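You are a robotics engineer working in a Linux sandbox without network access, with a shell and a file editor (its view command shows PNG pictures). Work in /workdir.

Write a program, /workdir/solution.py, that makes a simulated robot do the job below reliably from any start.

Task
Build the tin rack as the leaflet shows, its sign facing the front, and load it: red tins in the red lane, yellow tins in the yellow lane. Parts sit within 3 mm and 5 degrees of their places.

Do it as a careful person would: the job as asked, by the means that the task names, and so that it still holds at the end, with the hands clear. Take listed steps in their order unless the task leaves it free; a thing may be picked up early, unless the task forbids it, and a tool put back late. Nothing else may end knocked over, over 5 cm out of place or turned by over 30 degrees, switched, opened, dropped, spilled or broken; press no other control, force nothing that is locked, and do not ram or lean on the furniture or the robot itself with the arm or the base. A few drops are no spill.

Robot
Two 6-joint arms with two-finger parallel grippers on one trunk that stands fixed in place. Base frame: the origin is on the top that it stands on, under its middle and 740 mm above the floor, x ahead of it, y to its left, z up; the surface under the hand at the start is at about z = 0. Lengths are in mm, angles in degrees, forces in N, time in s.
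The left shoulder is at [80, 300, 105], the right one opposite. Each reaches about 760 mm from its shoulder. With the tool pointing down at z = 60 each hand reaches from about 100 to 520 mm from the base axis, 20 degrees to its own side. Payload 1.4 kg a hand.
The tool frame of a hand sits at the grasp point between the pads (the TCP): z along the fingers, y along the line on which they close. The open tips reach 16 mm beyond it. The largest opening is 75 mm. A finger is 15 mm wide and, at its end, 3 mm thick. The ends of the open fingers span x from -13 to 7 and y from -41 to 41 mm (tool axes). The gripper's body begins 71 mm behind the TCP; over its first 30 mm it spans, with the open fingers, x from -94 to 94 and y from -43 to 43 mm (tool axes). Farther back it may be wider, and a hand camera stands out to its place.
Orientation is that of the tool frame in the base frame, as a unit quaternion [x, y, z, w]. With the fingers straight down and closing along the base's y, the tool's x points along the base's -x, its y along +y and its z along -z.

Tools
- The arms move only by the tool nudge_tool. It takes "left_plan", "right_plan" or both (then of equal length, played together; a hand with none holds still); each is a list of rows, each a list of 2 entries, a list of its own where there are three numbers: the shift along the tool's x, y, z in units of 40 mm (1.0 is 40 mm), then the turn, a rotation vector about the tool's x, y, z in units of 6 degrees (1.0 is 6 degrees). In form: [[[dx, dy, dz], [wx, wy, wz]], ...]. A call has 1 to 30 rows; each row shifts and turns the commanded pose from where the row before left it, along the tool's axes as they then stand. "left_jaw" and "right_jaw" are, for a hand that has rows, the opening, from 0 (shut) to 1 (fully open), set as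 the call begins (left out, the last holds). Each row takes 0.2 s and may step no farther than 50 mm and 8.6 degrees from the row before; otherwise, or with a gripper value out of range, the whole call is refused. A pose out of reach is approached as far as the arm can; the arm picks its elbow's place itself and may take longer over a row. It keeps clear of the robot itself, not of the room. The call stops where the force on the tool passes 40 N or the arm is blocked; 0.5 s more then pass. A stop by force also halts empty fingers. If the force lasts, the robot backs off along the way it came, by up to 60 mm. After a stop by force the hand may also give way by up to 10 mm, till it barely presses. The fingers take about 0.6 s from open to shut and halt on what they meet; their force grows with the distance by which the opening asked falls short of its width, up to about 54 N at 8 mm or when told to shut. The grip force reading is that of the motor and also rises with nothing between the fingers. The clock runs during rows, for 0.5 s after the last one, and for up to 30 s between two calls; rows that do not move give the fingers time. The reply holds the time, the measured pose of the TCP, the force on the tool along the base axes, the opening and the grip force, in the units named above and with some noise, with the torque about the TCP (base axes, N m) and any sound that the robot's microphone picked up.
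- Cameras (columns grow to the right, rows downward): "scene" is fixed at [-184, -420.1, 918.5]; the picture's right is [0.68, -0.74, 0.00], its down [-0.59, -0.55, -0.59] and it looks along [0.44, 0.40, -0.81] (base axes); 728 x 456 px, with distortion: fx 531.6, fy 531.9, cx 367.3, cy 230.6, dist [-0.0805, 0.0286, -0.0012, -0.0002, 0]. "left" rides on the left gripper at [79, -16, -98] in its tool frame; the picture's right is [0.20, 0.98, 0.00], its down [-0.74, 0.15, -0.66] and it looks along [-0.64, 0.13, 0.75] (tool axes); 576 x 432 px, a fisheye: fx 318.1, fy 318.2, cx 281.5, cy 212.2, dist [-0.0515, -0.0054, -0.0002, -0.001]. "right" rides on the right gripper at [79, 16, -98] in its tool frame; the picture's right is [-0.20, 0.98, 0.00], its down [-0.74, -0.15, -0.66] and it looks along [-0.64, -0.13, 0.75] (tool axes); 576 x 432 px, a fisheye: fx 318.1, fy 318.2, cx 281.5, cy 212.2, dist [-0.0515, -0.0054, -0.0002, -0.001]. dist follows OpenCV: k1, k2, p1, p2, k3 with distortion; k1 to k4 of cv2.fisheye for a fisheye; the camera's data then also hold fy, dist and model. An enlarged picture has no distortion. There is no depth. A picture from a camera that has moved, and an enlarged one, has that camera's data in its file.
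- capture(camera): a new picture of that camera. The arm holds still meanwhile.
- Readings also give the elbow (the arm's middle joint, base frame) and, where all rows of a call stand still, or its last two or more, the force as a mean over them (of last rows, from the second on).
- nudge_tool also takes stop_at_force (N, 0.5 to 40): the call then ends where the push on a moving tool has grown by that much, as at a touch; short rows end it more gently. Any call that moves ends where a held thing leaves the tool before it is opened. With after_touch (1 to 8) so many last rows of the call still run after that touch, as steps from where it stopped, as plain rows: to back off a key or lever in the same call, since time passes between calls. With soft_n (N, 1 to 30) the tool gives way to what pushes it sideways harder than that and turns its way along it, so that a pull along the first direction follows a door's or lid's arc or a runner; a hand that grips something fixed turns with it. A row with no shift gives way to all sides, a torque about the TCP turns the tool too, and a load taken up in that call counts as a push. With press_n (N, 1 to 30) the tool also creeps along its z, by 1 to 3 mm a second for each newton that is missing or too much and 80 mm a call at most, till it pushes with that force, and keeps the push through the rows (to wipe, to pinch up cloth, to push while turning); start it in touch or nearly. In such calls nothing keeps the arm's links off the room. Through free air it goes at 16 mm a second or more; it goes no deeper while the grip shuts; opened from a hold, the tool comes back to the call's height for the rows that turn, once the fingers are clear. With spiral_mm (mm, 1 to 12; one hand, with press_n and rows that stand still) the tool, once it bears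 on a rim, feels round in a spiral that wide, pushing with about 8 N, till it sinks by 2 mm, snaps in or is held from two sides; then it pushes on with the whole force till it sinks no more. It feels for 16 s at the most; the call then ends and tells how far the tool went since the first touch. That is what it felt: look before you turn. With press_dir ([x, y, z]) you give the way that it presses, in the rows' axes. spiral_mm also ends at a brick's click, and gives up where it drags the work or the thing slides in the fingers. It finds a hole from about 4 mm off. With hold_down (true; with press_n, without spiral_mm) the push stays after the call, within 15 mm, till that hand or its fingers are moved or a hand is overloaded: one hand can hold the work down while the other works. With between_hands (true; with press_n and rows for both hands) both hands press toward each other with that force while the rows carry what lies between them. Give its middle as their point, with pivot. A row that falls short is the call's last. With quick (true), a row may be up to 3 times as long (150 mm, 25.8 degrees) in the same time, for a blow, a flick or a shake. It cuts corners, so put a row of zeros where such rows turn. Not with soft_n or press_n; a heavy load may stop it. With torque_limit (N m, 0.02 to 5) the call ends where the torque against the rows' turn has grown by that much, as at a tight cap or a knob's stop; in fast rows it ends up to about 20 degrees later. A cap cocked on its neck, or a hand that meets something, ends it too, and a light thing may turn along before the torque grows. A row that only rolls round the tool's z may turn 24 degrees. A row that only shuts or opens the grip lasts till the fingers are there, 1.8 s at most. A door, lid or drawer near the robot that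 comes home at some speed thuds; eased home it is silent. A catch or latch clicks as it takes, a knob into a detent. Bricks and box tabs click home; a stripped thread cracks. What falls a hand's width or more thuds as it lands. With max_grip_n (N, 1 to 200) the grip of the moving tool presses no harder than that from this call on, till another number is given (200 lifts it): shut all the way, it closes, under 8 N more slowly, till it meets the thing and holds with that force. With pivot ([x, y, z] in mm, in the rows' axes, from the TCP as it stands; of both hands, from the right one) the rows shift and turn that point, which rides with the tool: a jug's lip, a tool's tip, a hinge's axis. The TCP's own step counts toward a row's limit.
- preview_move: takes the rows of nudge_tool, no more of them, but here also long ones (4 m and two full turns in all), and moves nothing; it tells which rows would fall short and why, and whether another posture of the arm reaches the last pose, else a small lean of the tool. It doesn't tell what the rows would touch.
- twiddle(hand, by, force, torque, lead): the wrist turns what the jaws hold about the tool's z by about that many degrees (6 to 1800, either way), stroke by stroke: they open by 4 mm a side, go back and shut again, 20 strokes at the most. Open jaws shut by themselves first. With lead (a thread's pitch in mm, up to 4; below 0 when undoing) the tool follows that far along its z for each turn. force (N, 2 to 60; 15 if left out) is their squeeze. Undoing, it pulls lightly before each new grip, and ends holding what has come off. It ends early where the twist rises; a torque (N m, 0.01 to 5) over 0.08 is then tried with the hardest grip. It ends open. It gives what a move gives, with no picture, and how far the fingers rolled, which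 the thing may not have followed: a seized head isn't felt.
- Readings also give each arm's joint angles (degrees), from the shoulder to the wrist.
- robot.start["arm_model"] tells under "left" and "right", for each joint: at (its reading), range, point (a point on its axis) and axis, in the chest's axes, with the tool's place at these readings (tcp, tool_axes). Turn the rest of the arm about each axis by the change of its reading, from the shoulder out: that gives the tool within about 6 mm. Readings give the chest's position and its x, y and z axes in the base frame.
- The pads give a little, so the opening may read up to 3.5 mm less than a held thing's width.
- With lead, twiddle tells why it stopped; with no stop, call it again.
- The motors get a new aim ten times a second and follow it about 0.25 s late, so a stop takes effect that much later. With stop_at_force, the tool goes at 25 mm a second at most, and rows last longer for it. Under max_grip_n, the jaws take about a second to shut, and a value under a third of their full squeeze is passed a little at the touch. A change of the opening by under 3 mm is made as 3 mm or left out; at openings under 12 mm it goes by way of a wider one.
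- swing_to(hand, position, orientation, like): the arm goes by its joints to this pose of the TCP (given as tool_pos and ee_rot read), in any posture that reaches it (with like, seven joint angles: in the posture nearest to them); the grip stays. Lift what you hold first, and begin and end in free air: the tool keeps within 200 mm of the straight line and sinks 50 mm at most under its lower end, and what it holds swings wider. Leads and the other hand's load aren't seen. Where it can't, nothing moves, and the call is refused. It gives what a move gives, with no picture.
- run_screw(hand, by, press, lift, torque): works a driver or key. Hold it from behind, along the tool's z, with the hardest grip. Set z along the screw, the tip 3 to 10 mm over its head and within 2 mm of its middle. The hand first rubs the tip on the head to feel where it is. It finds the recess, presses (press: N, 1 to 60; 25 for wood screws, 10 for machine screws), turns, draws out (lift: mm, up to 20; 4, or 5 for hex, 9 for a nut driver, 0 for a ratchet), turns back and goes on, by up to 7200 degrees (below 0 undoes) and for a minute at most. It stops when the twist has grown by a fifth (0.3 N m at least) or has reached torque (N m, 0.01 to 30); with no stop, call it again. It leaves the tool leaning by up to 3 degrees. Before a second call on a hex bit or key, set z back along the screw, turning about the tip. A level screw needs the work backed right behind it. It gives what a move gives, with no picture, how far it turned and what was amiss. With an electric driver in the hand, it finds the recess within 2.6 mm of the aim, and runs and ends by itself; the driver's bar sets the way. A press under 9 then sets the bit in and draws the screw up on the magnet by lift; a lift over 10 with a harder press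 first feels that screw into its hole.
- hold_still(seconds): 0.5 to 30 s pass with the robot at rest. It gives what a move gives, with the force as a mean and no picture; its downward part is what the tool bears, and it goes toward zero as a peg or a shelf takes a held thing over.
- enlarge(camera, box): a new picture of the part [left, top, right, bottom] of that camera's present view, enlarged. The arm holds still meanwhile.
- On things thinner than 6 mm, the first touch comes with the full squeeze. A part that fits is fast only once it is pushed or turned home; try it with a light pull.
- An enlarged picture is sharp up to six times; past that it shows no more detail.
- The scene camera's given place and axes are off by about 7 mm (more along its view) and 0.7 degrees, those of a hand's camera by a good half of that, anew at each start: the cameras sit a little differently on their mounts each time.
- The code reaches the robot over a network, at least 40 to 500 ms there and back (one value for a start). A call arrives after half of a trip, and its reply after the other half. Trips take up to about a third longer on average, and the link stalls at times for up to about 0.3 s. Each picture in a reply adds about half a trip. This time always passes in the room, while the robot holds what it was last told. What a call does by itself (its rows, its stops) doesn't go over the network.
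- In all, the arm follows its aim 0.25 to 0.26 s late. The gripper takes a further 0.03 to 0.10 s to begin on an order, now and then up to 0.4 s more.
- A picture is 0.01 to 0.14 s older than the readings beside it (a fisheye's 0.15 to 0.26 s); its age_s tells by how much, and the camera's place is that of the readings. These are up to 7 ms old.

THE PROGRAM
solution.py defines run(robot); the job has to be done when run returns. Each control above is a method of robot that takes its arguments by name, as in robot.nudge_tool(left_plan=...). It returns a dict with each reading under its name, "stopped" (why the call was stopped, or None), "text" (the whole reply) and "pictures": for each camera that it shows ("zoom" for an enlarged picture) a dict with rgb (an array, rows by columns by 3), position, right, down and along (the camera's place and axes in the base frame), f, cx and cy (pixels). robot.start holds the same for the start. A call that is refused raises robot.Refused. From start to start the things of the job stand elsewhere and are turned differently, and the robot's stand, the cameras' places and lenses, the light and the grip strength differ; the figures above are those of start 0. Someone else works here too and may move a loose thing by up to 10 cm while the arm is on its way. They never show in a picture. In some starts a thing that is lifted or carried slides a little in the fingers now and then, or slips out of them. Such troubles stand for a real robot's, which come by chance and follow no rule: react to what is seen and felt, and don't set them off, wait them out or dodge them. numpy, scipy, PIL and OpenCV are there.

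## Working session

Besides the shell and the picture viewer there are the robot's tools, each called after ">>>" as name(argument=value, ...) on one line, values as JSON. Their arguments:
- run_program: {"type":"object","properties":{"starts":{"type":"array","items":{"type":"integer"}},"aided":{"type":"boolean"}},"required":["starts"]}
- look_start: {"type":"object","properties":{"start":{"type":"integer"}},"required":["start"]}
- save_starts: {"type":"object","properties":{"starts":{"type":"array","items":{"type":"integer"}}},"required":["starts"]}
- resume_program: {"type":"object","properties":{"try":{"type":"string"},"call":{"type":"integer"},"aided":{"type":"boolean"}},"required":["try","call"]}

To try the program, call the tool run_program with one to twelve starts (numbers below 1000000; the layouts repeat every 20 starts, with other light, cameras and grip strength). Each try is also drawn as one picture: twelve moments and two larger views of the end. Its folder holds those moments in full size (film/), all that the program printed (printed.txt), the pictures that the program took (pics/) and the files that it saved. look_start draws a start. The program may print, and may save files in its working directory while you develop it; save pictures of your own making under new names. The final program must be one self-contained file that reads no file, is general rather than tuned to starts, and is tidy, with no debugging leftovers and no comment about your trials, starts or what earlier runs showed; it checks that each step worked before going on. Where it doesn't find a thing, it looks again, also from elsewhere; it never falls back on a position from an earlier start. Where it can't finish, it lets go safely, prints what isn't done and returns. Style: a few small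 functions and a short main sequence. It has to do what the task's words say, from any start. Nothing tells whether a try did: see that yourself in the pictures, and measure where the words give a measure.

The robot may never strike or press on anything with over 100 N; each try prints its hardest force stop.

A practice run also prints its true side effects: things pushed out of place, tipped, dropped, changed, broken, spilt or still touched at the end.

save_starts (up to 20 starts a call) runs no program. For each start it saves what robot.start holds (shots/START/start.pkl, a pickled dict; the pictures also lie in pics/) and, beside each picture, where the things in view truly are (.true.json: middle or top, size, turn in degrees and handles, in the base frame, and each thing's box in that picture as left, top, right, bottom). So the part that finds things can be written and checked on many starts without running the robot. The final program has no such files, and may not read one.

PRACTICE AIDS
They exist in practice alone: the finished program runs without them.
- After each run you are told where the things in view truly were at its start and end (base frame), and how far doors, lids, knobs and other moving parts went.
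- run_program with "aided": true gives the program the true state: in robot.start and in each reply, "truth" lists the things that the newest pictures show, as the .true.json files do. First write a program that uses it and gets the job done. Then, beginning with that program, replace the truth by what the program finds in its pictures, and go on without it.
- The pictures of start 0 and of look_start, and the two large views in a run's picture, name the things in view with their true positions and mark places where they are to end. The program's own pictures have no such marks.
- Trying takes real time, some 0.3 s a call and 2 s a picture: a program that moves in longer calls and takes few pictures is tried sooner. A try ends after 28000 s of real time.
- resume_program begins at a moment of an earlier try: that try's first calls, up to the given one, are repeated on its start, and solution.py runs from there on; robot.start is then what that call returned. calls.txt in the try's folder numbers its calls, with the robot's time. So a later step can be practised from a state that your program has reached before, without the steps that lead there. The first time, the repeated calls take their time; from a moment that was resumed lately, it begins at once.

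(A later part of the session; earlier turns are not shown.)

View /workdir/runs/059_start209/film.png

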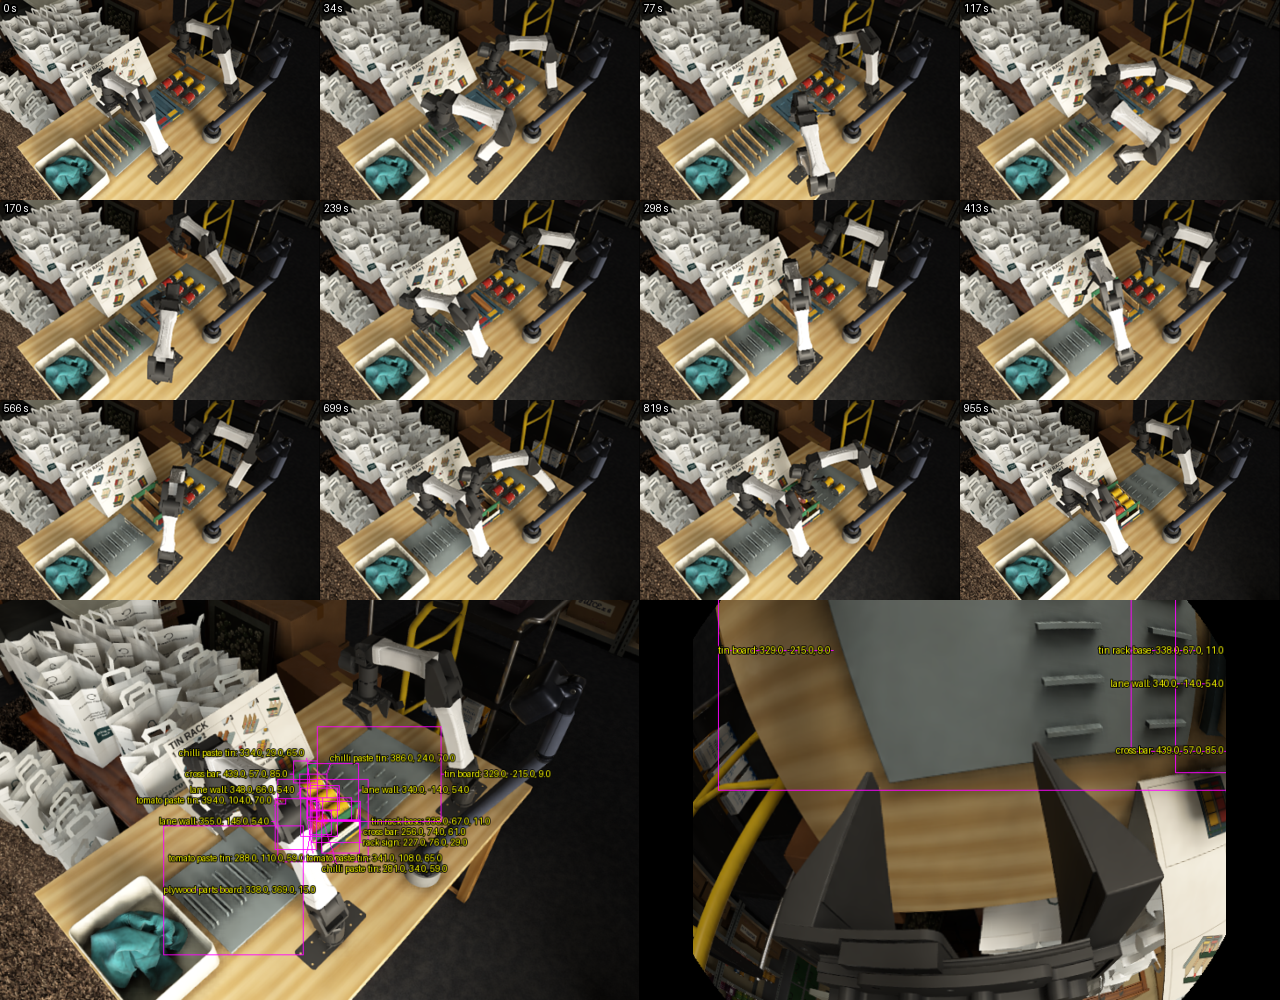

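```bash
cd /workdir; cat > chk.py <<'E'
import numpy as np
# true end poses of run 059: base (x,y,yaw), walls, bars, ramps, sign, reds, yellows
D={197:((350,41,-96),[(350,-40),(359,40),(368,119)],[(450,29),(267,50)],[(360,79),(352,1)],(239,53),[(406,75),(353,81),(301,87)],[(397,-3),(344,2),(292,8)]),
198:((349,35,-82),[(369,-43),(358,36),(347,115)],[(450,49),(267,23)],[(350,75),(360,-4)],(239,20),[(395,83),(343,76),(290,68)],[(405,4),(353,-4),(301,-12)]),
199:((330,139,-89),[(342,59),(340,139),(339,219)],[(433,140),(248,138)],[(336,180),(337,99)],(219,138),[(382,178),(329,180),(277,178)],[(383,102),(331,101),(278,100)]),
200:((318,66,-94),[(323,-15),(328,65),(334,144)],[(420,58),(236,71)],[(328,105),(322,25)],(207,73),[(373,101),(321,104),(268,107)],[(368,24),(315,27),(263,30)]),
203:((318,132,-85),[(335,53),(328,133),(320,212)],[(419,141),(236,124)],[(321,173),(328,93)],(207,122),[(366,178),(314,171),(261,165)],[(373,97),(321,93),(268,89)]),
208:((284,118,-84),[(301,39),(293,119),(285,198)],[(385,128),(201,109)],[(286,158),(294,79)],(174,108),[(332,162),(279,156),(227,150)],[(339,85),(287,78),(235,73)]),
209:((338,67,-95),[(340,-14),(348,66),(355,145)],[(439,57),(256,74)],[(348,105)],(227,76),[(394,104),(341,108),(288,110)],[(386,24),(334,29),(281,34)]),
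212:((295,117,-94),[(300,36),(305,116),(310,196)],[(397,110),(213,122)],[(304,156),(299,76)],(184,125),[(350,154),(297,155),(245,159)],[(345,76),(292,77),(240,82)]),
214:((359,-20,-87),[(373,-99),(368,-19),(364,60)],[(460,-14),(276,-25)],[(363,20),(368,-60)],(248,-27),[(408,24),(356,18),(303,15)],[(413,-55),(360,-59),(308,-62)]),
215:((302,42,-89),[(313,-38),(312,42),(311,122)],[(404,43),(220,41)],[(308,82),(309,2)],(191,41),[(354,84),(301,84),(249,81)],[(355,4),(302,4),(249,1)]),
227:((304,47,-90),[(313,-33),(313,47),(313,127)],[(406,46),(221,47)],[(310,87),(310,7)],(193,47),[(356,87),(303,88),(250,88)],[(356,8),(303,9),(251,9)]),
231:((324,-1,-90),[(334,-81),(334,-1),(333,79)],[(426,0),(241,-2)],[(331,38),(331,-42)],(213,-1),[(376,41),(323,40),(271,37)],[(376,-39),(324,-40),(271,-40)])}
seat=[(80,9.5),(0,9.5),(-80,9.5)],[(0,101.5),(0,-82.5)],[(-40,5.5),(40,5.5)],[(0,-111)]
for s,(b,w,c,r,g,red,yel) in D.items():
    a=np.radians(b[2]); R=np.array([[np.cos(a),-np.sin(a)],[np.sin(a),np.cos(a)]]); L=lambda p:(np.array(p,float)-b[:2])@R
    print(s,'worst mm: walls, bars, ramps, sign',[round(float(np.linalg.norm(L(p)-np.array(q)[:len(p)],axis=1).max()),1) for p,q in zip((w,c,r,[g]),seat)],'red x',L(red)[:,0].round(),'yellow x',L(yel)[:,0].round())
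E
python3 chk.py; python3 - <<'E'
import glob,cv2,numpy as np
tiles=[]
for d in sorted(glob.glob('/workdir/runs/059_*')):
    fs=sorted(glob.glob(d+'/pics/*_zoom.png'),key=lambda f:int(f.split('/')[-1].split('_')[0]))[-2:]
    for f in fs:
        im=cv2.resize(cv2.imread(f),(270,270),interpolation=cv2.INTER_AREA); im=(255*(im/255.)**0.75).astype(np.uint8)
        cv2.putText(im,d[-3:],(4,18),0,0.6,(0,255,0),2); tiles.append(im)
cv2.imwrite('/workdir/v/end059.png',np.vstack([np.hstack(tiles[i:i+6]) for i in range(0,24,6)]))
E
for k in 182 211; do grep -n "MISHAP" -B6 runs/058_start$k/log.txt | cut -c1-170 | head -9; done
```

```text
197 worst mm: walls, bars, ramps, sign [1.2, 1.7, 1.3, 0.7] red x [-40. -40. -41.] yellow x [39. 39. 39.]
198 worst mm: walls, bars, ramps, sign [0.6, 0.6, 1.2, 0.5] red x [-41. -41. -41.] yellow x [38. 39. 40.]
199 worst mm: walls, bars, ramps, sign [1.1, 1.7, 1.5, 0.9] red x [-38. -41. -40.] yellow x [38. 38. 38.]
200 worst mm: walls, bars, ramps, sign [1.5, 1.2, 1.8, 0.8] red x [-39. -38. -37.] yellow x [38. 39. 40.]
203 worst mm: walls, bars, ramps, sign [0.7, 0.8, 1.2, 0.5] red x [-42. -39. -38.] yellow x [40. 39. 38.]
208 worst mm: walls, bars, ramps, sign [0.9, 1.0, 0.8, 1.6] red x [-39. -38. -38.] yellow x [39. 40. 40.]
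209 worst mm: walls, bars, ramps, sign [1.0, 1.2, 1.7, 0.8] red x [-42. -41. -38.] yellow x [39. 38. 38.]
212 worst mm: walls, bars, ramps, sign [1.2, 0.8, 1.5, 0.4] red x [-41. -38. -38.] yellow x [37. 40. 39.]
214 worst mm: walls, bars, ramps, sign [0.7, 0.9, 1.5, 1.2] red x [-41. -38. -38.] yellow x [38. 39. 39.]
215 worst mm: walls, bars, ramps, sign [0.9, 0.9, 1.2, 0.9] red x [-41. -42. -40.] yellow x [39. 38. 40.]
227 worst mm: walls, bars, ramps, sign [0.5, 1.1, 0.5, 0.0] red x [-40. -41. -41.] yellow x [39. 38. 38.]
231 worst mm: walls, bars, ramps, sign [0.5, 1.1, 1.8, 0.0] red x [-42. -41. -38.] yellow x [38. 39. 39.]
72-#50 84s r 5  p [ 344.1 -280.6   54.5] f [-0. -0.  2.] q [  4 -12 134  29  92   6] g 56.1  
73-  o018 r ramp       1.00/1.00/122 d [ 0.79  0.5  -0.27 -0.02 -0.18 -0.14] s [1.73 0.34 1.67 0.45 0.42 0.14] 0.1s
74-#52 86s r 3  p [ 354.6 -281.4   33.9] f [ 0. -1.  2.] q [  4  -8 135  23  92   6] g 56.1  
75-#53 87s r 3 {'right_jaw': 0.0} p [ 354.6 -281.2   33.7] f [ 0. -0.  0.] q [  4  -8 135  23  92   6] g 33.3  
76-#54 89s r 6  p [ 354.9 -280.9   81.8] f [-0.  1. -2.] q [  4 -11 126  35  92   6] g 0.0 stopped in row 6 (right hand): the held thing left the tool; the commanded pose
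77-SYNC stopped in row 6 (right hand): the held thing left the tool; the commanded pose is now the measured one [  3.83 -11.45 125.69  35.73  -1.6   -5.6 ] [ 0.02  0.25 -
78:MISHAP stopped in row 6 (right hand): the held thing left the tool; the commanded pose is now the measured one
132-#74 140s r 6  p [195.7   3.2  88.6] f [  2.   2. -15.] q [62 22 86 72 90 28] g 44.5  
133-base [200.47   7.74  54.36   0.17  -0.06 -58.23] [-0.11  0.06 -0.08  0.8  -0.75 -0.09]
134-#75 142s r 6  p [220.2  -0.5  92.4] f [ -3.  -2. -16.] q [57 22 85 73 90 44] g 44.5  
135-base [225.83   3.56  58.13   0.03  -0.73 -78.48] [-0.05  0.66 -0.48  0.54 -0.28  0.03]
136-#76 143s r 6  p [322.   17.8 134.5] f [-1. -1.  0.] q [47 38 51 86 89 33] g 0.0 stopped in row 6 (right hand): the held thing left the tool; the commanded pose is now
137-SYNC stopped in row 6 (right hand): the held thing left the tool; the commanded pose is now the measured one [ 46.18  39.37  50.61  87.     2.47 -32.6 ] [-0.05  0.66 
138:MISHAP stopped in row 6 (right hand): the held thing left the tool; the commanded pose is now the measured one
```

View /workdir/v/end059.png

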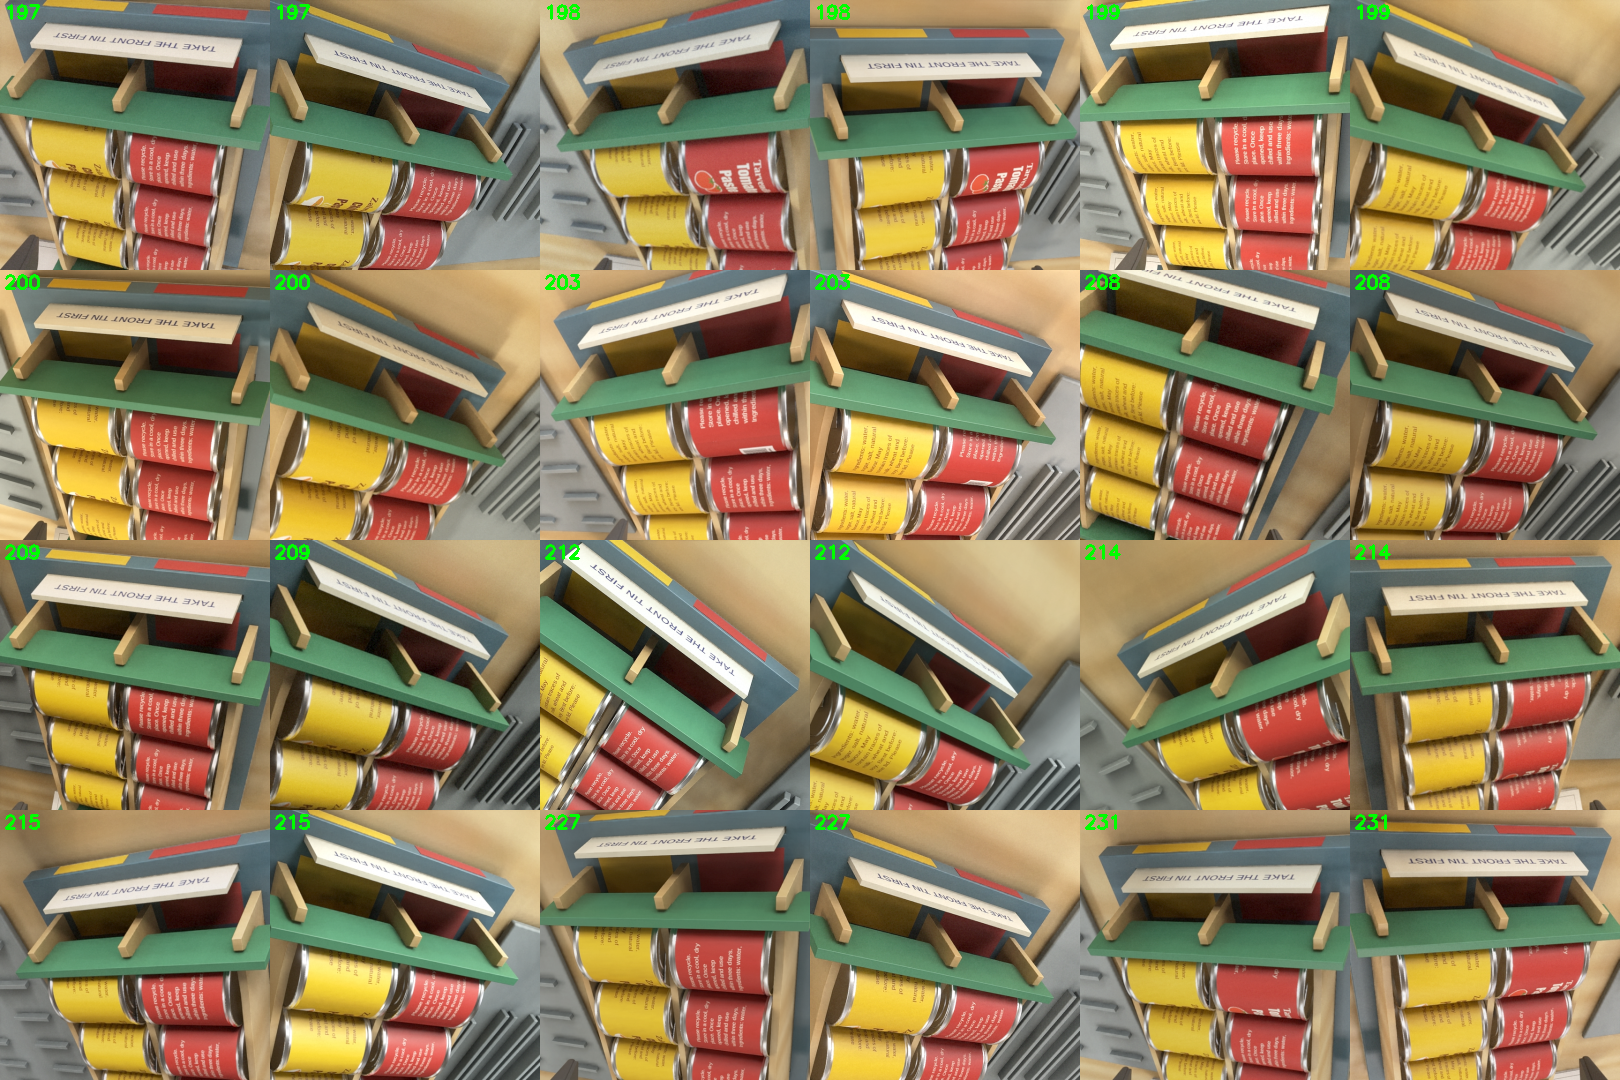

